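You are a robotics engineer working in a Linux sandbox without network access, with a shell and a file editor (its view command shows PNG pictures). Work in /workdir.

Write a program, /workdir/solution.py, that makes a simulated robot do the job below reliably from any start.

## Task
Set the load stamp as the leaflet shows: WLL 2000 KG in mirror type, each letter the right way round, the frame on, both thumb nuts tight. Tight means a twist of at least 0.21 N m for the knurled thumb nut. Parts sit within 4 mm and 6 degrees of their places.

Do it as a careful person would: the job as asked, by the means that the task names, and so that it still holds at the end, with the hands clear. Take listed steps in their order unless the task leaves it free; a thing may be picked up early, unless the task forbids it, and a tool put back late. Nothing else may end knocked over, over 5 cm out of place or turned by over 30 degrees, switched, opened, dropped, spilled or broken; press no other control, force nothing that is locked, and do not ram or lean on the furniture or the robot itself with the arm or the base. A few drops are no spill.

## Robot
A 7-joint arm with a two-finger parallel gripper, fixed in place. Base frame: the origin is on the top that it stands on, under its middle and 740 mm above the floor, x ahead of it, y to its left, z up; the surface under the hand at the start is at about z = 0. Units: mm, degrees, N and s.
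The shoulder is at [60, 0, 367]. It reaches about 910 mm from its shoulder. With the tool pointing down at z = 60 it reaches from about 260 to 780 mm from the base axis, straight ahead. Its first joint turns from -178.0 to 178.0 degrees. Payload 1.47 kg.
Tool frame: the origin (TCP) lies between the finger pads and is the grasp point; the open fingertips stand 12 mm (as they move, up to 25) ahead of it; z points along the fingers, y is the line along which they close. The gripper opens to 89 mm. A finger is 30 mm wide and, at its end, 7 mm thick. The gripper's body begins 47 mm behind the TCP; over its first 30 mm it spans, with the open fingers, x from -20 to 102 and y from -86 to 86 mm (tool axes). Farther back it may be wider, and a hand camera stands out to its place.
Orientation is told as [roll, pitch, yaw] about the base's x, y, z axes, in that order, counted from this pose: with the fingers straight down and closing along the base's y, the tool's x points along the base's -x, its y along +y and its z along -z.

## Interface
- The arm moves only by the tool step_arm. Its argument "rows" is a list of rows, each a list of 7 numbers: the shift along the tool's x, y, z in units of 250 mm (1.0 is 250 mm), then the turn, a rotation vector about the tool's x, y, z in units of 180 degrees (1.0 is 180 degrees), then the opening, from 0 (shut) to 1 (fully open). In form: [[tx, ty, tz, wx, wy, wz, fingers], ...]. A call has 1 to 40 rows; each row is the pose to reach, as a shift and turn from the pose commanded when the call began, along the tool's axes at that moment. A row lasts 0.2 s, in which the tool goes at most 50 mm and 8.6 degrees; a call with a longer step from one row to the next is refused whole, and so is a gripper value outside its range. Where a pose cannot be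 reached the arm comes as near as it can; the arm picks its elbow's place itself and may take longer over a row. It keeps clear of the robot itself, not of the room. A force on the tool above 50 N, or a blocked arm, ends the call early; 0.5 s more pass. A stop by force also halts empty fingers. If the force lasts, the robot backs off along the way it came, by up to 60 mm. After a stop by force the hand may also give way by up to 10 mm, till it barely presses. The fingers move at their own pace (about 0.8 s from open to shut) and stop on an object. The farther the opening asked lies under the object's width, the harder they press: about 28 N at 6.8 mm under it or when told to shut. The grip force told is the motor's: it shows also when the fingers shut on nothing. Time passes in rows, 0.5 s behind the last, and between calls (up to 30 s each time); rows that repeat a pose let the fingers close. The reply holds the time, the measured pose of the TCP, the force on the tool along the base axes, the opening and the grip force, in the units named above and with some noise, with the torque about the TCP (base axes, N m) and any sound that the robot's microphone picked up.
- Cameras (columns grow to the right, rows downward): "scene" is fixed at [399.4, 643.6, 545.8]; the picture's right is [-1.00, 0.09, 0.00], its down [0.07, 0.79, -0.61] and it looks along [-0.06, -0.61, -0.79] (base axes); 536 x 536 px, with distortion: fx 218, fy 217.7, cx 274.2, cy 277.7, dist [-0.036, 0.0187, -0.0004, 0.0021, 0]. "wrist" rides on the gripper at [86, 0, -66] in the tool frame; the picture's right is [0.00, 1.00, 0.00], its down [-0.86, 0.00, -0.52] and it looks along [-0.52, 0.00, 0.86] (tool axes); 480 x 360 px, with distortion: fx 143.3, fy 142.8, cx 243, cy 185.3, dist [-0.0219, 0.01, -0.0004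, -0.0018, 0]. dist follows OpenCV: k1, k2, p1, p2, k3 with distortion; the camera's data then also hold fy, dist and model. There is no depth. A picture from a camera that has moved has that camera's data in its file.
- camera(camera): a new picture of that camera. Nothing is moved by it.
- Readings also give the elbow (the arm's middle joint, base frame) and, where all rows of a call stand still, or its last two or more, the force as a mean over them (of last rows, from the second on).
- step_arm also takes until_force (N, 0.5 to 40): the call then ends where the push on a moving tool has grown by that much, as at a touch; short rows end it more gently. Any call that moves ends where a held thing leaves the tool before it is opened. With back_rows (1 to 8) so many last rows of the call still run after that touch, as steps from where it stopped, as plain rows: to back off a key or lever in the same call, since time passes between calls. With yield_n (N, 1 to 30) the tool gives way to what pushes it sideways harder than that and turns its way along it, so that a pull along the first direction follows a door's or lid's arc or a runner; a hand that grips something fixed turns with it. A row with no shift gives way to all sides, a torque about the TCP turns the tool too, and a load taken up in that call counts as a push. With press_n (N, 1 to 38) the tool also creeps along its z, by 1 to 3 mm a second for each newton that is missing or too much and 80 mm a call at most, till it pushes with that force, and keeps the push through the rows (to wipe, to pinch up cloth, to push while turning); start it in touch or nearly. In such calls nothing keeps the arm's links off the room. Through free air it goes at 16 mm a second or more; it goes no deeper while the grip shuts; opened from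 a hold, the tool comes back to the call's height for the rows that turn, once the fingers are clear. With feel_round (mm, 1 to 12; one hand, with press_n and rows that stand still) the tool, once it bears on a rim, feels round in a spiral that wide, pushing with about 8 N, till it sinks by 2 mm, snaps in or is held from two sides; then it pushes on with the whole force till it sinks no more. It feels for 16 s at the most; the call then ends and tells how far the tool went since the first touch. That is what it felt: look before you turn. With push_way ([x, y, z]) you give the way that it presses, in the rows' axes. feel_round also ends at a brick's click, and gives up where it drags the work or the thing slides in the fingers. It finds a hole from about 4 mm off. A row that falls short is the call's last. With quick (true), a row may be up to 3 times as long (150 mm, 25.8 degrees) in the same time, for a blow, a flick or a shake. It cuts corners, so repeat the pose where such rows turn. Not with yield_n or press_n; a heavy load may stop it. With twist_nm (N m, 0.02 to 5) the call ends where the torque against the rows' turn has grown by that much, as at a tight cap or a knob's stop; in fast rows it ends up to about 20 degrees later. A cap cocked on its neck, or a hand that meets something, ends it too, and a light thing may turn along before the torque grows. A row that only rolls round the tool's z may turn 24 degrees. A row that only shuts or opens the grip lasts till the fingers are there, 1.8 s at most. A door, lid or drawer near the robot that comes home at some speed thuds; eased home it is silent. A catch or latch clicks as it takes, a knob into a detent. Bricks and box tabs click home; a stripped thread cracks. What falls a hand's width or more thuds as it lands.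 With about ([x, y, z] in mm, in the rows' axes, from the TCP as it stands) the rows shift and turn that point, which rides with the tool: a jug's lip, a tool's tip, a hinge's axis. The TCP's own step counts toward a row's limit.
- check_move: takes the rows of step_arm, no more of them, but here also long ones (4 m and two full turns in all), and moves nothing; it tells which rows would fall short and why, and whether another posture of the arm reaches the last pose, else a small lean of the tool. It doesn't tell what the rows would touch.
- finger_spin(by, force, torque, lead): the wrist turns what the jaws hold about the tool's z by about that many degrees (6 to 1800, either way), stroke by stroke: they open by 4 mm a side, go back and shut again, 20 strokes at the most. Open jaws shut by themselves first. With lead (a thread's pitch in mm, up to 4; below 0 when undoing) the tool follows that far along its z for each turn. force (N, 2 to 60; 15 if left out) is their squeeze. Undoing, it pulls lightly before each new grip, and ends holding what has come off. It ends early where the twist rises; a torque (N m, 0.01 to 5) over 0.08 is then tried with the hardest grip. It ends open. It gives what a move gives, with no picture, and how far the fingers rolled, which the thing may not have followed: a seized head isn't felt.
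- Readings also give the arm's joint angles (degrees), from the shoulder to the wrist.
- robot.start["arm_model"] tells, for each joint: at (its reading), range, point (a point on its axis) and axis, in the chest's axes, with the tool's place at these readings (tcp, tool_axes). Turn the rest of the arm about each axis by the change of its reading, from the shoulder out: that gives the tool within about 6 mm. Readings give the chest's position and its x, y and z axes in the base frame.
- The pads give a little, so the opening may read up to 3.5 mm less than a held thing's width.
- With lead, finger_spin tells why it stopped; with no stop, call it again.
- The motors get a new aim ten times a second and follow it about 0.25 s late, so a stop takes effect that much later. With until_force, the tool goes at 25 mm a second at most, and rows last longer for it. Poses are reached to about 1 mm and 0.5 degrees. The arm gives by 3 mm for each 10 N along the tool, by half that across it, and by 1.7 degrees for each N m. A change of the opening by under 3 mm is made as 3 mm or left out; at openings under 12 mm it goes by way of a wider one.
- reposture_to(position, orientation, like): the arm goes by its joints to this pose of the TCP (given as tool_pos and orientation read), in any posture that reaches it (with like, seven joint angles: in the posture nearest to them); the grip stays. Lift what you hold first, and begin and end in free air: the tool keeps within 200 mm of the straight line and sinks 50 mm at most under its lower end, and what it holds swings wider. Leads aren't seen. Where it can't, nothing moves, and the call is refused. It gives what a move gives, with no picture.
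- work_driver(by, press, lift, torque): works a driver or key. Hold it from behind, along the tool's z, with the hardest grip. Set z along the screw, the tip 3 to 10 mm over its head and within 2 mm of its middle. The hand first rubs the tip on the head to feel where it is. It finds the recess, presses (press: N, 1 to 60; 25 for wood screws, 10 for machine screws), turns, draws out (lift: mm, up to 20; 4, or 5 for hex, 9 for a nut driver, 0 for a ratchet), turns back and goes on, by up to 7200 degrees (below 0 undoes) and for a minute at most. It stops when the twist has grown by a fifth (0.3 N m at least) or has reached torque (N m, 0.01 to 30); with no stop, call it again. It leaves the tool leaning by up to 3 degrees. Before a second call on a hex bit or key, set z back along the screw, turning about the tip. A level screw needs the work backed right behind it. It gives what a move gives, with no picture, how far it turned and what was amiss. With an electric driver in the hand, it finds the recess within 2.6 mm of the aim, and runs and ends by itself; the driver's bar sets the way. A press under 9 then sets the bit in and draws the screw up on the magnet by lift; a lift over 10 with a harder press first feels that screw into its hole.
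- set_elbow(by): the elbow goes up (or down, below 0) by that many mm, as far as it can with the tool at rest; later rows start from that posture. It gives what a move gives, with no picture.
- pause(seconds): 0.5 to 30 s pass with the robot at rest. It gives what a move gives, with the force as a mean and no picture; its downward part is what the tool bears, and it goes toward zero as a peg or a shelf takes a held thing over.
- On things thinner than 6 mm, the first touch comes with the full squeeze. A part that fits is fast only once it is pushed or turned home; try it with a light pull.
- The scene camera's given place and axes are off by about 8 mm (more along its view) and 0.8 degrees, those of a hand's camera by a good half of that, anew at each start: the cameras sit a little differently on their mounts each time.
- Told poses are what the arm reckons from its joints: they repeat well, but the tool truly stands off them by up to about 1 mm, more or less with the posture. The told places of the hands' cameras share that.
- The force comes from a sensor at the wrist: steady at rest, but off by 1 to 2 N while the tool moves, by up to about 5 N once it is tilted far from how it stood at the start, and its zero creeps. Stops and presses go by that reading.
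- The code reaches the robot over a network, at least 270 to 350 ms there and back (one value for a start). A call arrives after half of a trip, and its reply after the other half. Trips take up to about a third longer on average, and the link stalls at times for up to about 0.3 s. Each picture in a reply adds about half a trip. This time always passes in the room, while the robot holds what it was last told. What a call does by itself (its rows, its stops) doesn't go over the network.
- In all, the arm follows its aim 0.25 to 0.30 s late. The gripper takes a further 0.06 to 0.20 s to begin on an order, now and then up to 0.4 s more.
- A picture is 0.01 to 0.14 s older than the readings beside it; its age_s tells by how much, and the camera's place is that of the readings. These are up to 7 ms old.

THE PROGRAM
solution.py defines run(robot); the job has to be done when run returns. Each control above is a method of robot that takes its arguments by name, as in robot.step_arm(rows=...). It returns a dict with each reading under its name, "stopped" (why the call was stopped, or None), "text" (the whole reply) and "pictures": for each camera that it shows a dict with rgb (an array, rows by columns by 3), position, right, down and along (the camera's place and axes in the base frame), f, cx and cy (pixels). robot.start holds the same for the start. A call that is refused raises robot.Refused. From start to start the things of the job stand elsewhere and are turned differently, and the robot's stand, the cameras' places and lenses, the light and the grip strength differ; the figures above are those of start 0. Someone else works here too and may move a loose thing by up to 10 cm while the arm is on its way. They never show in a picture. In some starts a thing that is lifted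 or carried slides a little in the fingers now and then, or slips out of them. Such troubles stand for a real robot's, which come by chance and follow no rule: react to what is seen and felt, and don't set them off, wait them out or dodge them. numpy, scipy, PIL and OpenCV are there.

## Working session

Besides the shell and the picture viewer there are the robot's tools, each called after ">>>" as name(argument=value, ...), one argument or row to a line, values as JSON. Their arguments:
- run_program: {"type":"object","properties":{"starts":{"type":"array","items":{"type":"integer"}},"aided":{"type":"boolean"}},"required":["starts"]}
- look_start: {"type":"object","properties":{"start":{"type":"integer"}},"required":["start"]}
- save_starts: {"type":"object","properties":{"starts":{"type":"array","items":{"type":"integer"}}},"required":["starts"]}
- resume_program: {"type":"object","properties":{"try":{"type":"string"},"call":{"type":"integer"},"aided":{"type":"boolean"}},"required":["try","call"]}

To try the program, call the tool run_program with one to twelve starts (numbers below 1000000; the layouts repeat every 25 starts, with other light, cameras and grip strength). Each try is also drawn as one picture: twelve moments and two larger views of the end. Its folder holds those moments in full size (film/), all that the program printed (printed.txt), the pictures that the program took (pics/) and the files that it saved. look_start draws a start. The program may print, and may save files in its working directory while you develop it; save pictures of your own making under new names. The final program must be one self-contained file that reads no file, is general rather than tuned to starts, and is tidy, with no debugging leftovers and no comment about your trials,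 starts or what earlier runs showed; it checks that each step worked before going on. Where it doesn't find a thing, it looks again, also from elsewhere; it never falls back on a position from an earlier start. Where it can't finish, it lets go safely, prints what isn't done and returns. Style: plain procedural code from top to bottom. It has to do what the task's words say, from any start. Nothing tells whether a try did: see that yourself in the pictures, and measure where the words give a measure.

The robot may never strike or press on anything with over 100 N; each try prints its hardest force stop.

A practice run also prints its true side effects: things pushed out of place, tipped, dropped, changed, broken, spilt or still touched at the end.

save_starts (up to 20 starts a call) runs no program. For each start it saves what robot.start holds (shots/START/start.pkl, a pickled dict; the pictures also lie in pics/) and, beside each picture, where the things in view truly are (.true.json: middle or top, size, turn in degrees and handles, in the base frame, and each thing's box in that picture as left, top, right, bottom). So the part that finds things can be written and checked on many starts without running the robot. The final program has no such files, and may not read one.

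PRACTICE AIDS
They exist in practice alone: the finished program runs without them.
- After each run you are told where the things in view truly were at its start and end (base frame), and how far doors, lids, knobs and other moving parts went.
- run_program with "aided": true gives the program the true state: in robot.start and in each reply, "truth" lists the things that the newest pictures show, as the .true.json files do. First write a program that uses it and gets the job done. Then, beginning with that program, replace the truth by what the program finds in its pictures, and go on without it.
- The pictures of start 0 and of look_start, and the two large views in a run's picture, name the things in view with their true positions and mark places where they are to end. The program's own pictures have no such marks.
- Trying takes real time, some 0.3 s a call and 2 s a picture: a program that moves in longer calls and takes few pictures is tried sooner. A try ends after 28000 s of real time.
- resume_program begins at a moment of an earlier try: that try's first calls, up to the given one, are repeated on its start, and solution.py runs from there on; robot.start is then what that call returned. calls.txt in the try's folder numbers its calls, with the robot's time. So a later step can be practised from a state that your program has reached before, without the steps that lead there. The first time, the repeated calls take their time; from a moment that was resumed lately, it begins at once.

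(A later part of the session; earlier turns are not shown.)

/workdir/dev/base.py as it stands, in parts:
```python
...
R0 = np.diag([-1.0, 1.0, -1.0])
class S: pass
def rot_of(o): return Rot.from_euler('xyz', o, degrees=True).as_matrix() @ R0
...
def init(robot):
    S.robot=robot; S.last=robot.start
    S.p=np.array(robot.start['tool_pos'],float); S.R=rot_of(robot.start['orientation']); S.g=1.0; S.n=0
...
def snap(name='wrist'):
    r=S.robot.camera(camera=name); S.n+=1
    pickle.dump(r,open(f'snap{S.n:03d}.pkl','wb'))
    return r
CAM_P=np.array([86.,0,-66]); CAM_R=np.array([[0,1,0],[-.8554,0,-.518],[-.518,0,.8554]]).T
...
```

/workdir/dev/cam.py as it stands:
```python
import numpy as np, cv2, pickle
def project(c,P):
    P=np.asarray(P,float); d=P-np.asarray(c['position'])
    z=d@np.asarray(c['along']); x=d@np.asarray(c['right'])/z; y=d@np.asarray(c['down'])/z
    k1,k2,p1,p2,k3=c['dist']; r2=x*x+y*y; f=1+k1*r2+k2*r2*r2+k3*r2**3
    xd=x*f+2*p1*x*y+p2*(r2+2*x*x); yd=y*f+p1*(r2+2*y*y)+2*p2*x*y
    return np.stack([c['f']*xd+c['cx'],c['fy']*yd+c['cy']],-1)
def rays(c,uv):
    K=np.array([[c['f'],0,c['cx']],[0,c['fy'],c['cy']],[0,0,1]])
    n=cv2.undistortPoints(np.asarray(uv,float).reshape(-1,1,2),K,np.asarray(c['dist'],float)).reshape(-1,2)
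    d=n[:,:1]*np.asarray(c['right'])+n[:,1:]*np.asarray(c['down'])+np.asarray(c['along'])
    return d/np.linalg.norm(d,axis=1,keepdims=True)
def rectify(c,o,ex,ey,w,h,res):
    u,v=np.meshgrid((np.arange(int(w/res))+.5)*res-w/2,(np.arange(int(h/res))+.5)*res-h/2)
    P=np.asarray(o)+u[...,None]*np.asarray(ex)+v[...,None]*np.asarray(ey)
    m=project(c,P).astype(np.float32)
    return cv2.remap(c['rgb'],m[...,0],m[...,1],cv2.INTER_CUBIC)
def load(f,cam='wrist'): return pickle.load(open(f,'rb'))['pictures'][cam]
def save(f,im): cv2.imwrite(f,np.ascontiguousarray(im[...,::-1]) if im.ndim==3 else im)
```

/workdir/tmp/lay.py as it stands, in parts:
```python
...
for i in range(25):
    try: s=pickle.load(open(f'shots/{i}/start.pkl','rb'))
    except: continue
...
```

View /workdir/tmp/a.png

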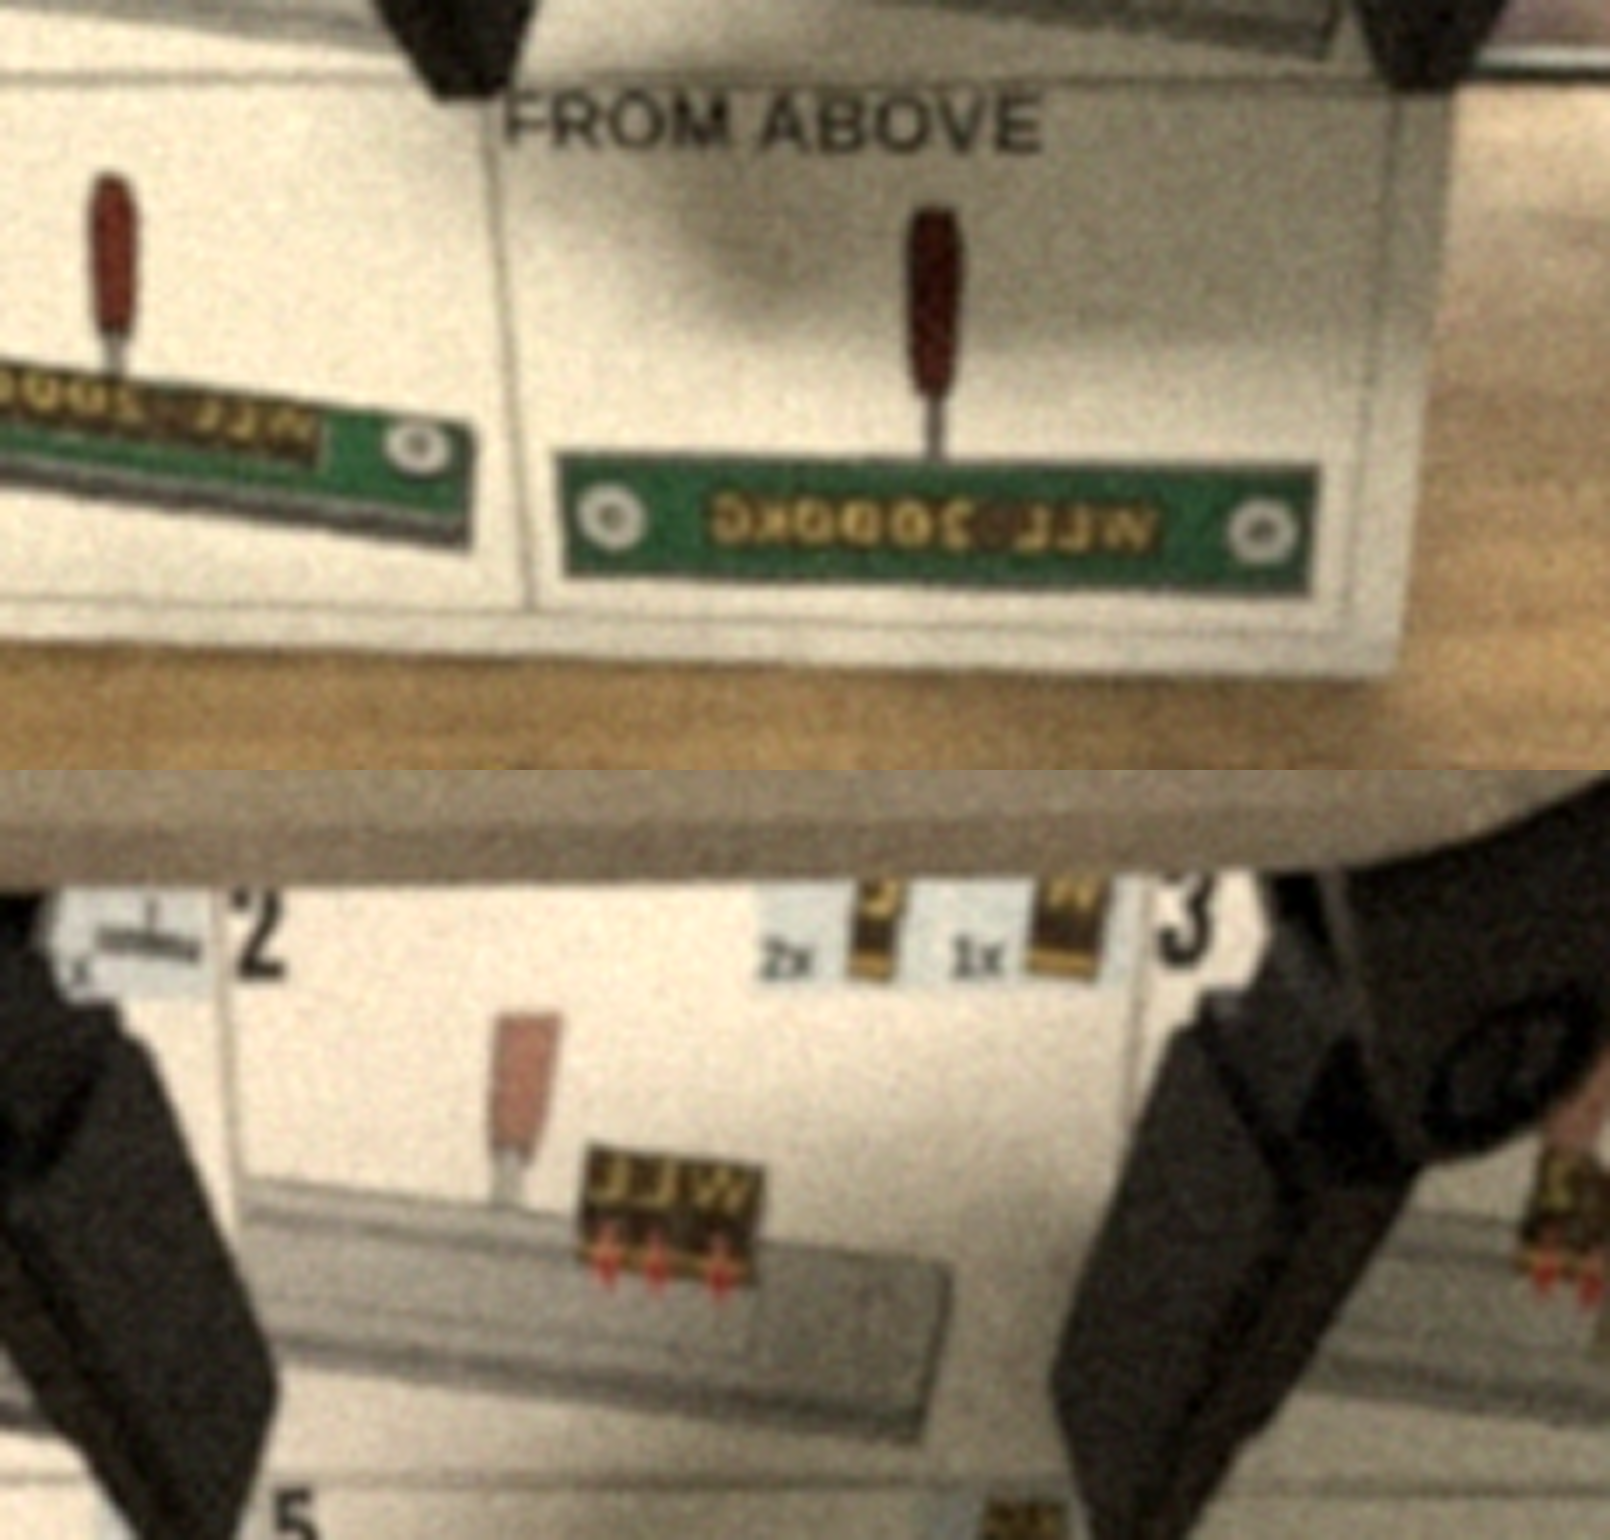

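```bash
cd /workdir
pip list 2>/dev/null | head -40; free -g; which gcc g++ cc; python3 - <<'E'
import cv2,numpy as np
t=[cv2.resize(cv2.imread(f'shots/{i}/pics/000_wrist.png')[:280],None,fx=0.8,fy=0.8,interpolation=cv2.INTER_AREA) for i in range(25)]
cv2.imwrite('tmp/a.png',np.vstack([np.hstack(t[r*5:r*5+5]) for r in range(5)]))
E
```

```text
               total        used        free      shared  buff/cache   available
Mem:               3           0           3           0           0           3
Swap:              0           0           0which: no gcc in (/usr/local/sbin:/usr/local/bin:/usr/sbin:/usr/bin:/sbin:/bin)
which: no g++ in (/usr/local/sbin:/usr/local/bin:/usr/sbin:/usr/bin:/sbin:/bin)
which: no cc in (/usr/local/sbin:/usr/local/bin:/usr/sbin:/usr/bin:/sbin:/bin)
```

View /workdir/tmp/a.png

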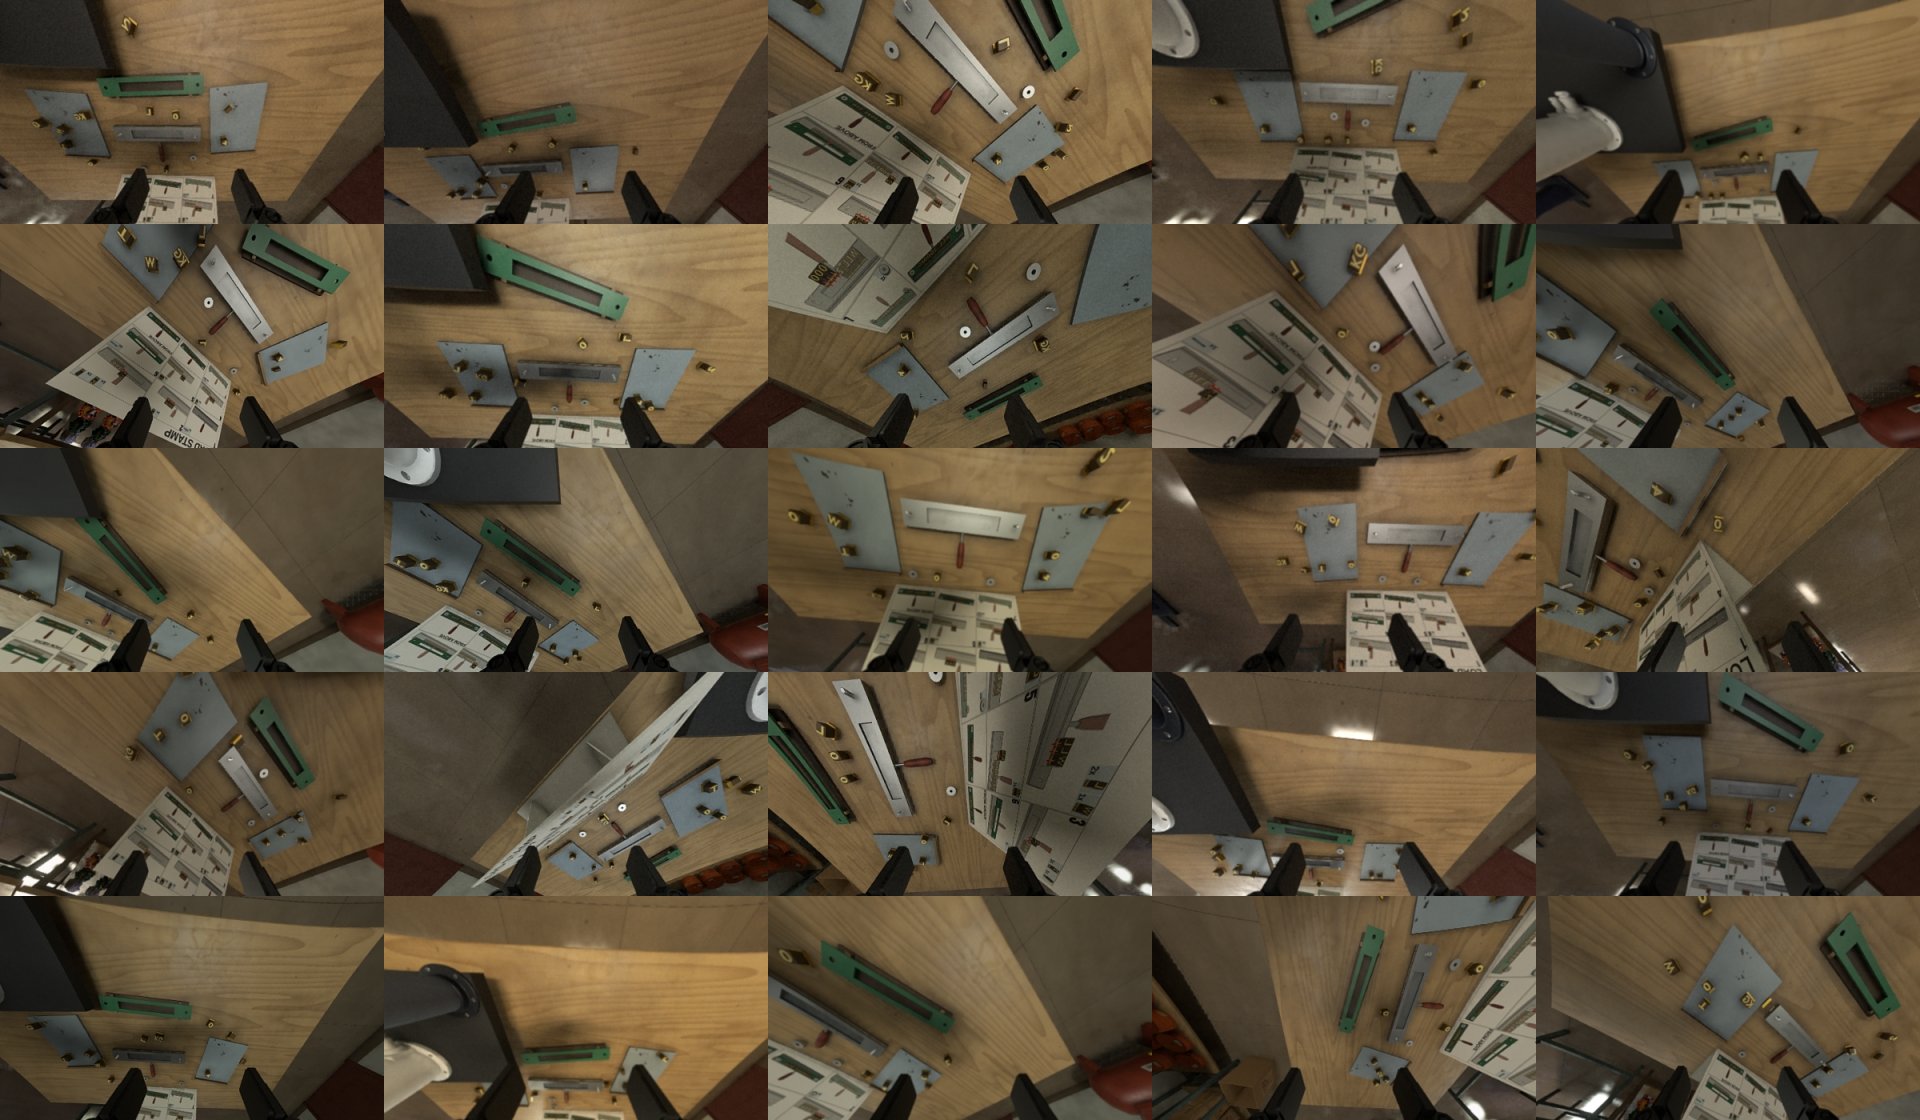

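```bash
cd /workdir; python3 - <<'E'
import sys; sys.path.insert(0,'dev')
from cam import *
t=[]
for i in (0,1,2,4,5,7,9,11,14,16,17,21):
    c=load(f'shots/{i}/start.pkl','scene')
    im=rectify(c,(280,60,0),(0,-1,0),(-1,0,0),1700,1400,3.6).copy()
    def P(x,y): return (int((60-y+850)/3.6),int((280-x+700)/3.6))
    cv2.drawMarker(im,P(60,0),(255,0,0),cv2.MARKER_CROSS,10); cv2.putText(im,str(i),(5,25),0,0.9,(255,255,0),2)
    t.append(im)
save('tmp/a.png',np.vstack([np.hstack(t[r*4:r*4+4]) for r in range(3)]))
E
```

```text
(no output)
```

View /workdir/tmp/a.png

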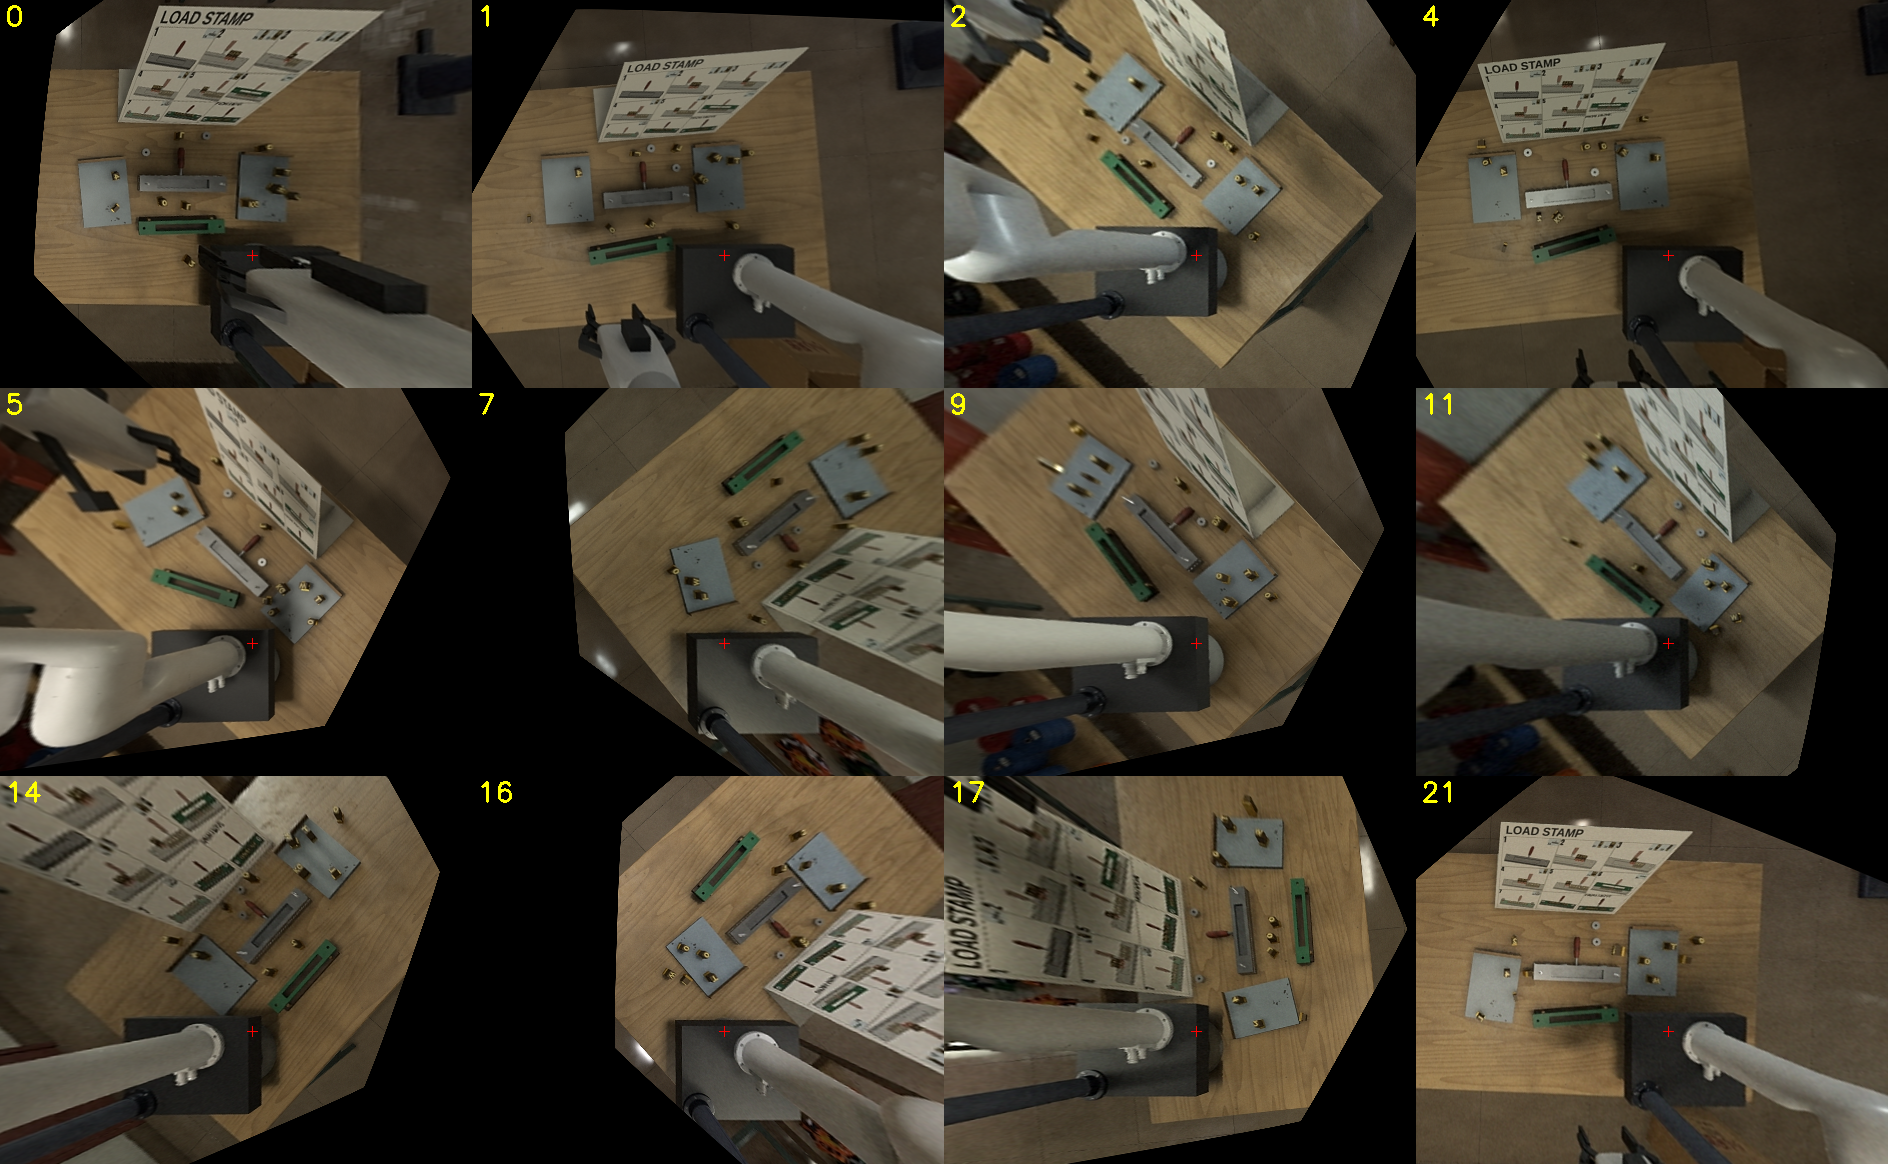

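```bash
cd /workdir; grep -A17 "START 21" tmp/lay.txt | cut -c1-110; cat >> dev/base.py <<'E'
def wrap(a): return (a+180)%360-180
def azim(p): return np.degrees(np.arctan2(p[1],p[0]-60))
def Rz(a): return Rot.from_euler('z',a,degrees=True).as_matrix()
def vert(yaw,tilt=0): return Rz(yaw)@R0@Rot.from_euler('y',tilt,degrees=True).as_matrix()
def yaw_of(R): return np.degrees(np.arctan2(-R[0,1],R[1,1]))
def path(poses,g=None):
    g=S.g if g is None else g
    for i in range(0,len(poses),40):
        ch=poses[i:i+40]
        rows=[[float(x) for x in (*(S.R.T@(p-S.p)/250),*(Rot.from_matrix(S.R.T@R).as_rotvec()/np.pi),g)] for p,R in ch]
        r=S.robot.step_arm(rows=rows+[rows[-1]]*(len(rows)<39)); S.p,S.R=ch[-1]; S.g=g; S.last=r
        if r['stopped']:
            print('STOP',r['stopped']); S.p=np.array(r['tool_pos'],float); S.R=rot_of(r['orientation']); break
    return r
def goto(p,yaw,tilt=0,zs=130):
    p=np.array(p,float); p0=S.p.copy(); y0=yaw_of(S.R)
    t0=Rot.from_matrix(vert(y0).T@S.R).as_rotvec(degrees=True)[1]
    a0,a1=azim(p0),azim(p); f0,f1=wrap(y0-a0-180),wrap(yaw-a1-180)
    r0,r1=np.hypot(p0[0]-60,p0[1]),np.hypot(p[0]-60,p[1])
    keys=[(a0,r0,p0[2],f0,t0),(a0,r0,max(zs,p0[2]),f0,t0),(a1,r1,max(zs,p[2]),f1,tilt),(a1,r1,p[2],f1,tilt)]
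    poses=[]
    for A,B in zip(keys,keys[1:]):
        A=np.array(A);B=np.array(B);d=B-A
        n=int(np.ceil(max(np.linalg.norm([np.radians(d[0])*max(A[1],B[1]),d[1],d[2]])/42,np.hypot(d[0]+d[3],d[4])/8)))
        for k in range(1,n+1):
            a,r,z,f,t=A+d*k/n
            poses.append((np.array([60+r*np.cos(np.radians(a)),r*np.sin(np.radians(a)),z]),vert(a+f+180,t)))
    for i in range(0,len(poses),20): r=path(poses[i:i+20])
    return r
E
cat dev/base.py > solution.py; cat >> solution.py <<'E'
def run(robot):
    init(robot)
    T=robot.start['truth']
    H=[t for t in T if t['name']=='type holder'][0]; hy=np.radians(H['yaw']); hv=np.array([-np.sin(hy),np.cos(hy),0]); hu=np.array([np.cos(hy),np.sin(hy),0])
    hc=np.array(H['centre'])
    targets=[(t['name'],np.array(t['centre'])) for t in T if 'block' in t['name'] or 'nut' in t['name']]
    for k in (-125,-80,0,80,125): targets.append(('holder%d'%k,hc-hv*51+hu*k))
    F=[t for t in T if t['name']=='clamp frame'][0]; fy=np.radians(F['yaw'])
    for k in (-40,110): targets.append(('frame%d'%k,np.array(F['centre'])-k*np.array([np.cos(fy),np.sin(fy),0])))
    targets.sort(key=lambda t:-azim(t[1]))
    for name,c in targets:
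        for f in (-135,-45,45,135):
            yaw=azim(c)+180+f; R=vert(yaw)
            cam=c+R[:,0]*55; cam[2]=128
            p=cam-R@CAM_P
            rr=np.hypot(p[0]-60,p[1])
            if rr<235 or rr>690 or max((p-hc)@hv,(cam-hc)@hv)>150: continue
            r=goto(p,yaw,zs=80); snap(); print(S.n,name,c,f,r['tool_pos'],r['joint angles'])
E
```

```text
START 21 [-58.4, 397.0, 270.9] [0.0, 0.0, 0.0] [100.0, -6.6, 6.5, 133.9, 0.9, 52.5, -74.1] scene [396.7 647.1 
    blank block [170.0, 561.0, 20.0] [12.0, 30.0, 22.0] -76.0 0 [9.0, 31.0] {}
    clamp frame [101.0, 355.0, 24.0] [292.0, 46.0, 5.0] -85.0 0 [21.0, 26.0] {}
    figure four block [253.0, 590.0, 24.0] [20.0, 30.0, 30.0] -91.0 0 [9.0, 40.0] {}
    figure two block [365.0, 564.0, 15.0] [18.0, 30.0, 30.0] -84.0 0 [0.0, 31.0] {}
    frame rest [101.0, 355.0, 11.0] [270.0, 60.0, 21.0] -85.0 0 [0.0, 21.0] {}
    kilogram block [331.0, 204.0, 13.0] [32.0, 30.0, 30.0] -9.0 101 [-4.0, 31.0] {}
    knurled thumb nut [362.0, 277.0, 7.0] [28.0, 28.0, 13.0] -88.0 0 [0.0, 13.0] {}
    knurled thumb nut [420.0, 279.0, 7.0] [28.0, 28.0, 13.0] -114.0 0 [0.0, 13.0] {}
    letter l block [102.0, 681.0, 24.0] [16.0, 30.0, 30.0] -34.0 0 [9.0, 40.0] {}
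    letter l block [300.0, -36.0, 8.0] [16.0, 30.0, 30.0] 59.0 90 [0.0, 16.0] {}
    letter w block [234.0, 90.0, 24.0] [26.0, 30.0, 30.0] 86.0 0 [9.0, 40.0] {}
    type board [204.0, 637.0, 11.0] [170.0, 240.0, 21.0] -98.0 0 [0.0, 21.0] {}
    type holder [302.0, 346.0, 22.0] [300.0, 154.0, 44.0] -92.0 0 [0.0, 44.0] {}
    zero block [252.0, 515.0, 13.0] [19.0, 30.0, 30.0] 5.0 101 [-4.0, 31.0] {}
    zero block [298.0, 121.0, 24.0] [19.0, 30.0, 30.0] 78.0 0 [9.0, 40.0] {}
    zero block [368.0, -69.0, 15.0] [19.0, 30.0, 30.0] -55.0 0 [0.0, 31.0] {}
START 22 [398.6, 317.8, 256.2] [0.0, 0.0, 0.0] [36.9, 3.9, 6.4, 124.7, -0.6, 51.4, -136.4] scene [ 221.7 -641.
```

>>> run_program(
  starts=[21],
  aided=true,
)

```text
start 21: the program ran to its end; ended at 398 s after 152 calls; force stops 0; side effects: none; picture: runs/005_start21/film.png
truly, at the start (base frame, mm): letter w block middle [234.0, 90.0, 24.0], turned 86.0 degrees; letter l block middle [102.0, 681.0, 24.0], turned -34.0 degrees; letter l block middle [300.0, -36.0, 8.0], turned 59.0 degrees; blank block middle [170.0, 561.0, 20.0], turned -76.0 degrees; figure two block middle [365.0, 564.0, 15.0], turned -84.0 degrees; zero block middle [298.0, 121.0, 24.0], turned 78.0 degrees; zero block middle [252.0, 515.0, 13.0], turned 5.0 degrees; zero block middle [368.0, -69.0, 15.0], turned -55.0 degrees; kilogram block middle [331.0, 204.0, 13.0], turned -9.0 degrees; clamp frame middle [101.0, 355.0, 24.0], turned -85.0 degrees; knurled thumb nut middle [420.0, 279.0, 7.0], turned -114.0 degrees; knurled thumb nut middle [362.0, 277.0, 7.0], turned -88.0 degrees; frame rest middle [101.0, 355.0, 11.0], turned -85.0 degrees; type holder middle [302.0, 346.0, 22.0], turned -92.0 degrees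; figure four block middle [253.0, 590.0, 24.0], turned -91.0 degrees; type board middle [204.0, 637.0, 11.0], turned -98.0 degrees
truly, at the end (base frame, mm): letter w block middle [234.0, 90.0, 24.0], turned 86.0 degrees; letter l block middle [102.0, 681.0, 24.0], turned -34.0 degrees; letter l block middle [300.0, -36.0, 8.0], turned 59.0 degrees; blank block middle [170.0, 561.0, 20.0], turned -76.0 degrees; figure two block middle [365.0, 564.0, 15.0], turned -84.0 degrees; zero block middle [298.0, 121.0, 24.0], turned 78.0 degrees; zero block middle [252.0, 515.0, 13.0], turned 5.0 degrees; zero block middle [368.0, -69.0, 15.0], turned -55.0 degrees; kilogram block middle [331.0, 204.0, 13.0], turned -9.0 degrees; clamp frame middle [101.0, 355.0, 24.0], turned -85.0 degrees; knurled thumb nut middle [420.0, 279.0, 7.0], turned -114.0 degrees; knurled thumb nut middle [362.0, 277.0, 7.0], turned -88.0 degrees; letter t block middle [348.0, 34.0, 24.0], turned -98.0 degrees; type board middle [294.0, 76.0, 11.0], turned -92.0 degrees
45.8, 154.3, 63.1, 18.7, 93.1]
44 holder125 [246.66863073 222.85602095  22.        ] -45 [215.3, 220.5, 61.4] [93.6, 12.8, -25.3, 164.0, 51.6, 6.9, 12.4]
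45 holder125 [246.66863073 222.85602095  22.        ] 45 [248.8, 191.8, 61.4] [70.7, 11.1, -14.7, 165.6, 39.5, 4.7, -78.3]
46 holder125 [246.66863073 222.85602095  22.        ] 135 [276.9, 225.7, 61.7] [59.7, 14.0, -9.3, 159.2, 17.4, 7.2, -151.4]
47 knurled thumb nut [362. 277.   7.] -135 [363.0, 307.5, 61.6] [103.6, 44.7, -53.8, 130.5, 64.4, 39.2, 93.6]
48 knurled thumb nut [362. 277.   7.] -45 [330.4, 278.4, 61.5] [95.1, 30.5, -41.6, 140.8, 53.2, 24.9, 9.9]
49 knurled thumb nut [362. 277.   7.] 45 [360.1, 245.8, 60.9] [71.9, 24.6, -26.5, 142.9, 36.7, 18.2, -75.4]
50 knurled thumb nut [362. 277.   7.] 135 [392.2, 275.5, 61.6] [53.5, 26.2, -11.7, 135.6, 15.9, 19.4, -149.4]
51 knurled thumb nut [420. 279.   7.] -135 [423.5, 308.9, 61.7] [95.8, 51.9, -55.4, 120.6, 64.7, 45.7, 95.2]
52 knurled thumb nut [420. 279.   7.] 45 [415.6, 247.9, 61.6] [68.4, 30.4, -29.2, 133.5, 37.5, 23.9, -75.2]
53 kilogram block [331. 204.  13.] -135 [335.0, 234.1, 61.4] [108.3, 38.8, -57.5, 143.9, 70.6, 34.1, 88.7]
54 kilogram block [331. 204.  13.] -45 [300.0, 207.8, 61.9] [99.2, 23.8, -45.6, 153.5, 62.0, 19.1, 3.6]
55 kilogram block [331. 204.  13.] 45 [326.5, 173.5, 61.3] [72.9, 18.1, -29.5, 155.6, 45.9, 12.2, -82.6]
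56 kilogram block [331. 204.  13.] 135 [360.9, 199.6, 61.4] [53.6, 19.4, -15.4, 149.5, 23.0, 12.8, -155.3]
57 zero block [298. 121.  24.] -135 [307.3, 149.8, 61.6] [109.6, 32.3, -61.1, 156.6, 78.1, 28.3, 84.3]
58 zero block [298. 121.  24.] -45 [268.2, 130.8, 61.7] [94.0, 15.1, -43.3, 165.3, 70.6, 10.9, -0.7]
59 zero block [298. 121.  24.] 45 [287.6, 91.4, 61.5] [61.5, 10.8, -23.8, 167.5, 57.5, 5.2, -91.4]
60 zero block [298. 121.  24.] 135 [327.4, 110.9, 61.6] [48.6, 12.9, -17.2, 162.2, 35.1, 6.7, -164.9]
61 letter l block [300. -36.   8.] -135 [324.9, -17.9, 62.0] [82.0, 34.0, -65.6, 160.4, 83.5, 30.8, 81.7]
62 letter l block [300. -36.   8.] 135 [318.1, -61.7, 61.8] [18.5, 11.4, -19.8, 165.5, 45.5, 5.4, -172.9]
63 zero block [368. -69.  15.] -135 [393.6, -52.6, 61.1] [66.6, 42.4, -62.9, 147.6, 77.1, 37.9, 85.2]
64 zero block [368. -69.  15.] -45 [351.3, -43.2, 61.8] [62.4, 27.1, -55.2, 156.3, 72.6, 23.2, -3.1]
65 zero block [368. -69.  15.] 45 [341.7, -86.3, 61.6] [35.3, 18.4, -39.0, 158.3, 57.5, 13.7, -91.4]
66 zero block [368. -69.  15.] 135 [384.3, -95.5, 60.8] [14.2, 18.6, -23.0, 152.9, 35.3, 12.2, -164.9]
```

```bash
cd /workdir; cut -c1-60 runs/005_start21/printed.txt | awk '{printf "%s %s %s;", $1,$2,$3}' ; python3 - <<'E'
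import sys,re; sys.path.insert(0,'dev')
from cam import *
t=[]
L=[l for l in open('runs/005_start21/printed.txt') if l[0].isdigit()]
for l in L:
    n=int(l.split()[0]); name=l[l.index(' '):l.index('[')].strip(); P=np.array(l[l.index('[')+1:l.index(']')].split(),float)
    if 'block' not in name and 'nut' not in name: continue
    c=load(f'runs/005_start21/snap{n:03d}.pkl'); u,v=project(c,P)
    im=cv2.getRectSubPix(c['rgb'],(80,80),(u,v)); im=cv2.resize(im,None,fx=3,fy=3,interpolation=cv2.INTER_CUBIC)
    cv2.putText(im,str(n),(3,15),0,0.5,(255,255,255),1); t.append(im)
while len(t)%8: t.append(t[0]*0)
save('tmp/a.png',np.vstack([np.hstack(t[r*8:r*8+8]) for r in range(len(t)//8)]))
E
```

```text
1 letter l;2 letter l;3 frame110 [;4 frame110 [;5 frame110 [;6 frame110 [;7 frame-40 [104.48622971;8 frame-40 [104.48622971;9 frame-40 [104.48622971;10 frame-40 [104.48622971;11 blank block;12 blank block;13 blank block;14 blank block;15 figure four;16 figure four;17 figure four;18 figure four;19 zero block;20 zero block;21 zero block;22 zero block;23 holder-125 [255.39350491;24 holder-125 [255.39350491;25 holder-125 [255.39350491;26 holder-125 [255.39350491;27 holder-80 [253.82302756;28 holder-80 [253.82302756;29 holder-80 [253.82302756;30 holder-80 [253.82302756;31 figure two;32 figure two;33 figure two;34 figure two;35 holder0 [251.03106782;36 holder0 [251.03106782;37 holder0 [251.03106782;38 holder0 [251.03106782;39 holder80 [248.23910809;40 holder80 [248.23910809;41 holder80 [248.23910809;42 holder80 [248.23910809;43 holder125 [246.66863073;44 holder125 [246.66863073;45 holder125 [246.66863073;46 holder125 [246.66863073;47 knurled thumb;48 knurled thumb;49 knurled thumb;50 knurled thumb;51 knurled thumb;52 knurled thumb;53 kilogram block;54 kilogram block;55 kilogram block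;56 kilogram block;57 zero block;58 zero block;59 zero block;60 zero block;61 letter l;62 letter l;63 zero block;64 zero block;65 zero block;66 zero block;
```

View /workdir/tmp/a.png

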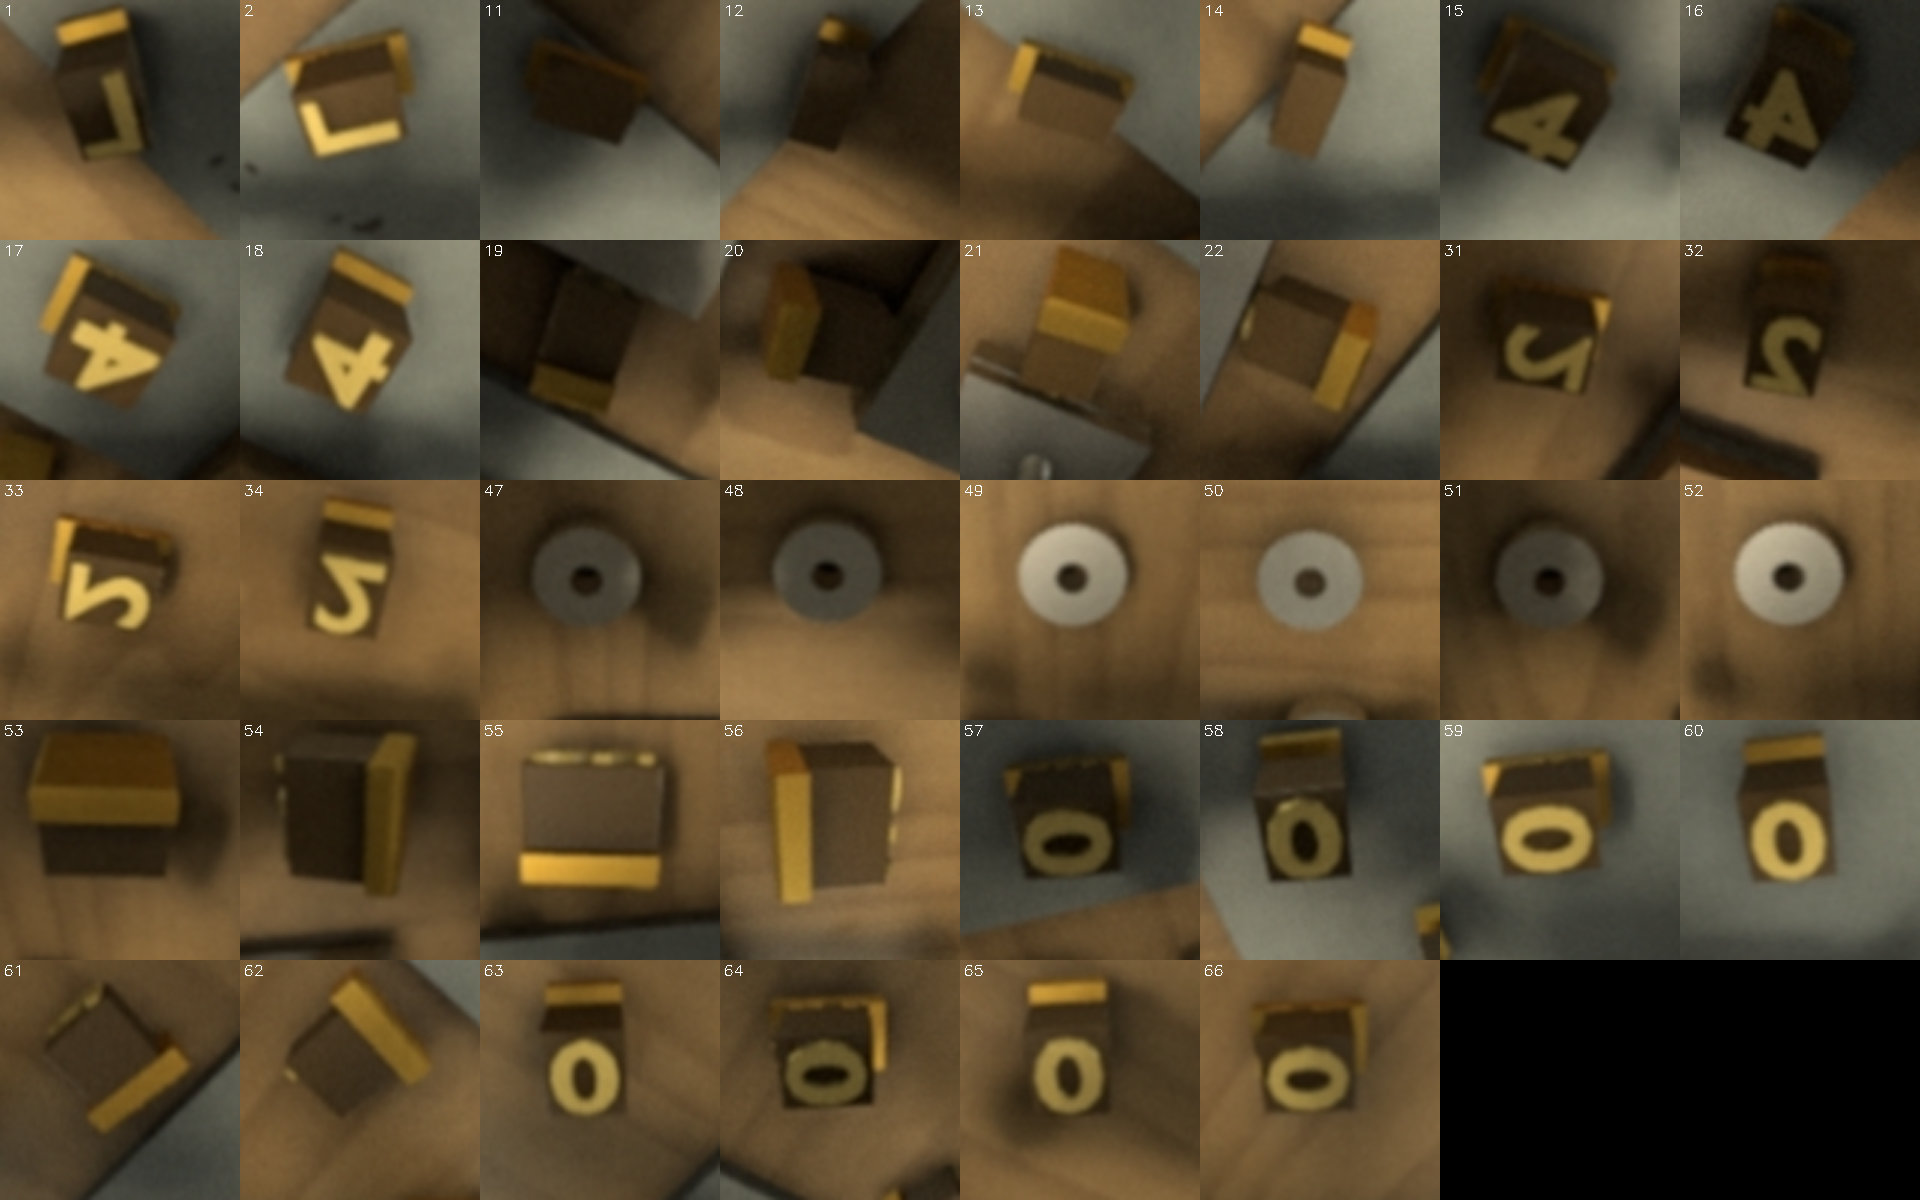

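```bash
cd /workdir; python3 - <<'E'
import sys,re; sys.path.insert(0,'dev')
from cam import *
t=[]
for n in (25,38,45,41,5,10):
    c=load(f'runs/005_start21/snap{n:03d}.pkl')
    a=c['rgb'][:250].astype(float); a=np.clip((a/np.percentile(a,99.5))**0.8*255,0,255).astype(np.uint8)
    im=cv2.resize(a,None,fx=2,fy=2,interpolation=cv2.INTER_CUBIC)
    cv2.putText(im,str(n),(3,15),0,0.5,(255,255,255),1); t.append(im)
save('tmp/a.png',np.vstack([np.hstack(t[r*2:r*2+2]) for r in range(3)]))
E
```

```text
(no output)
```

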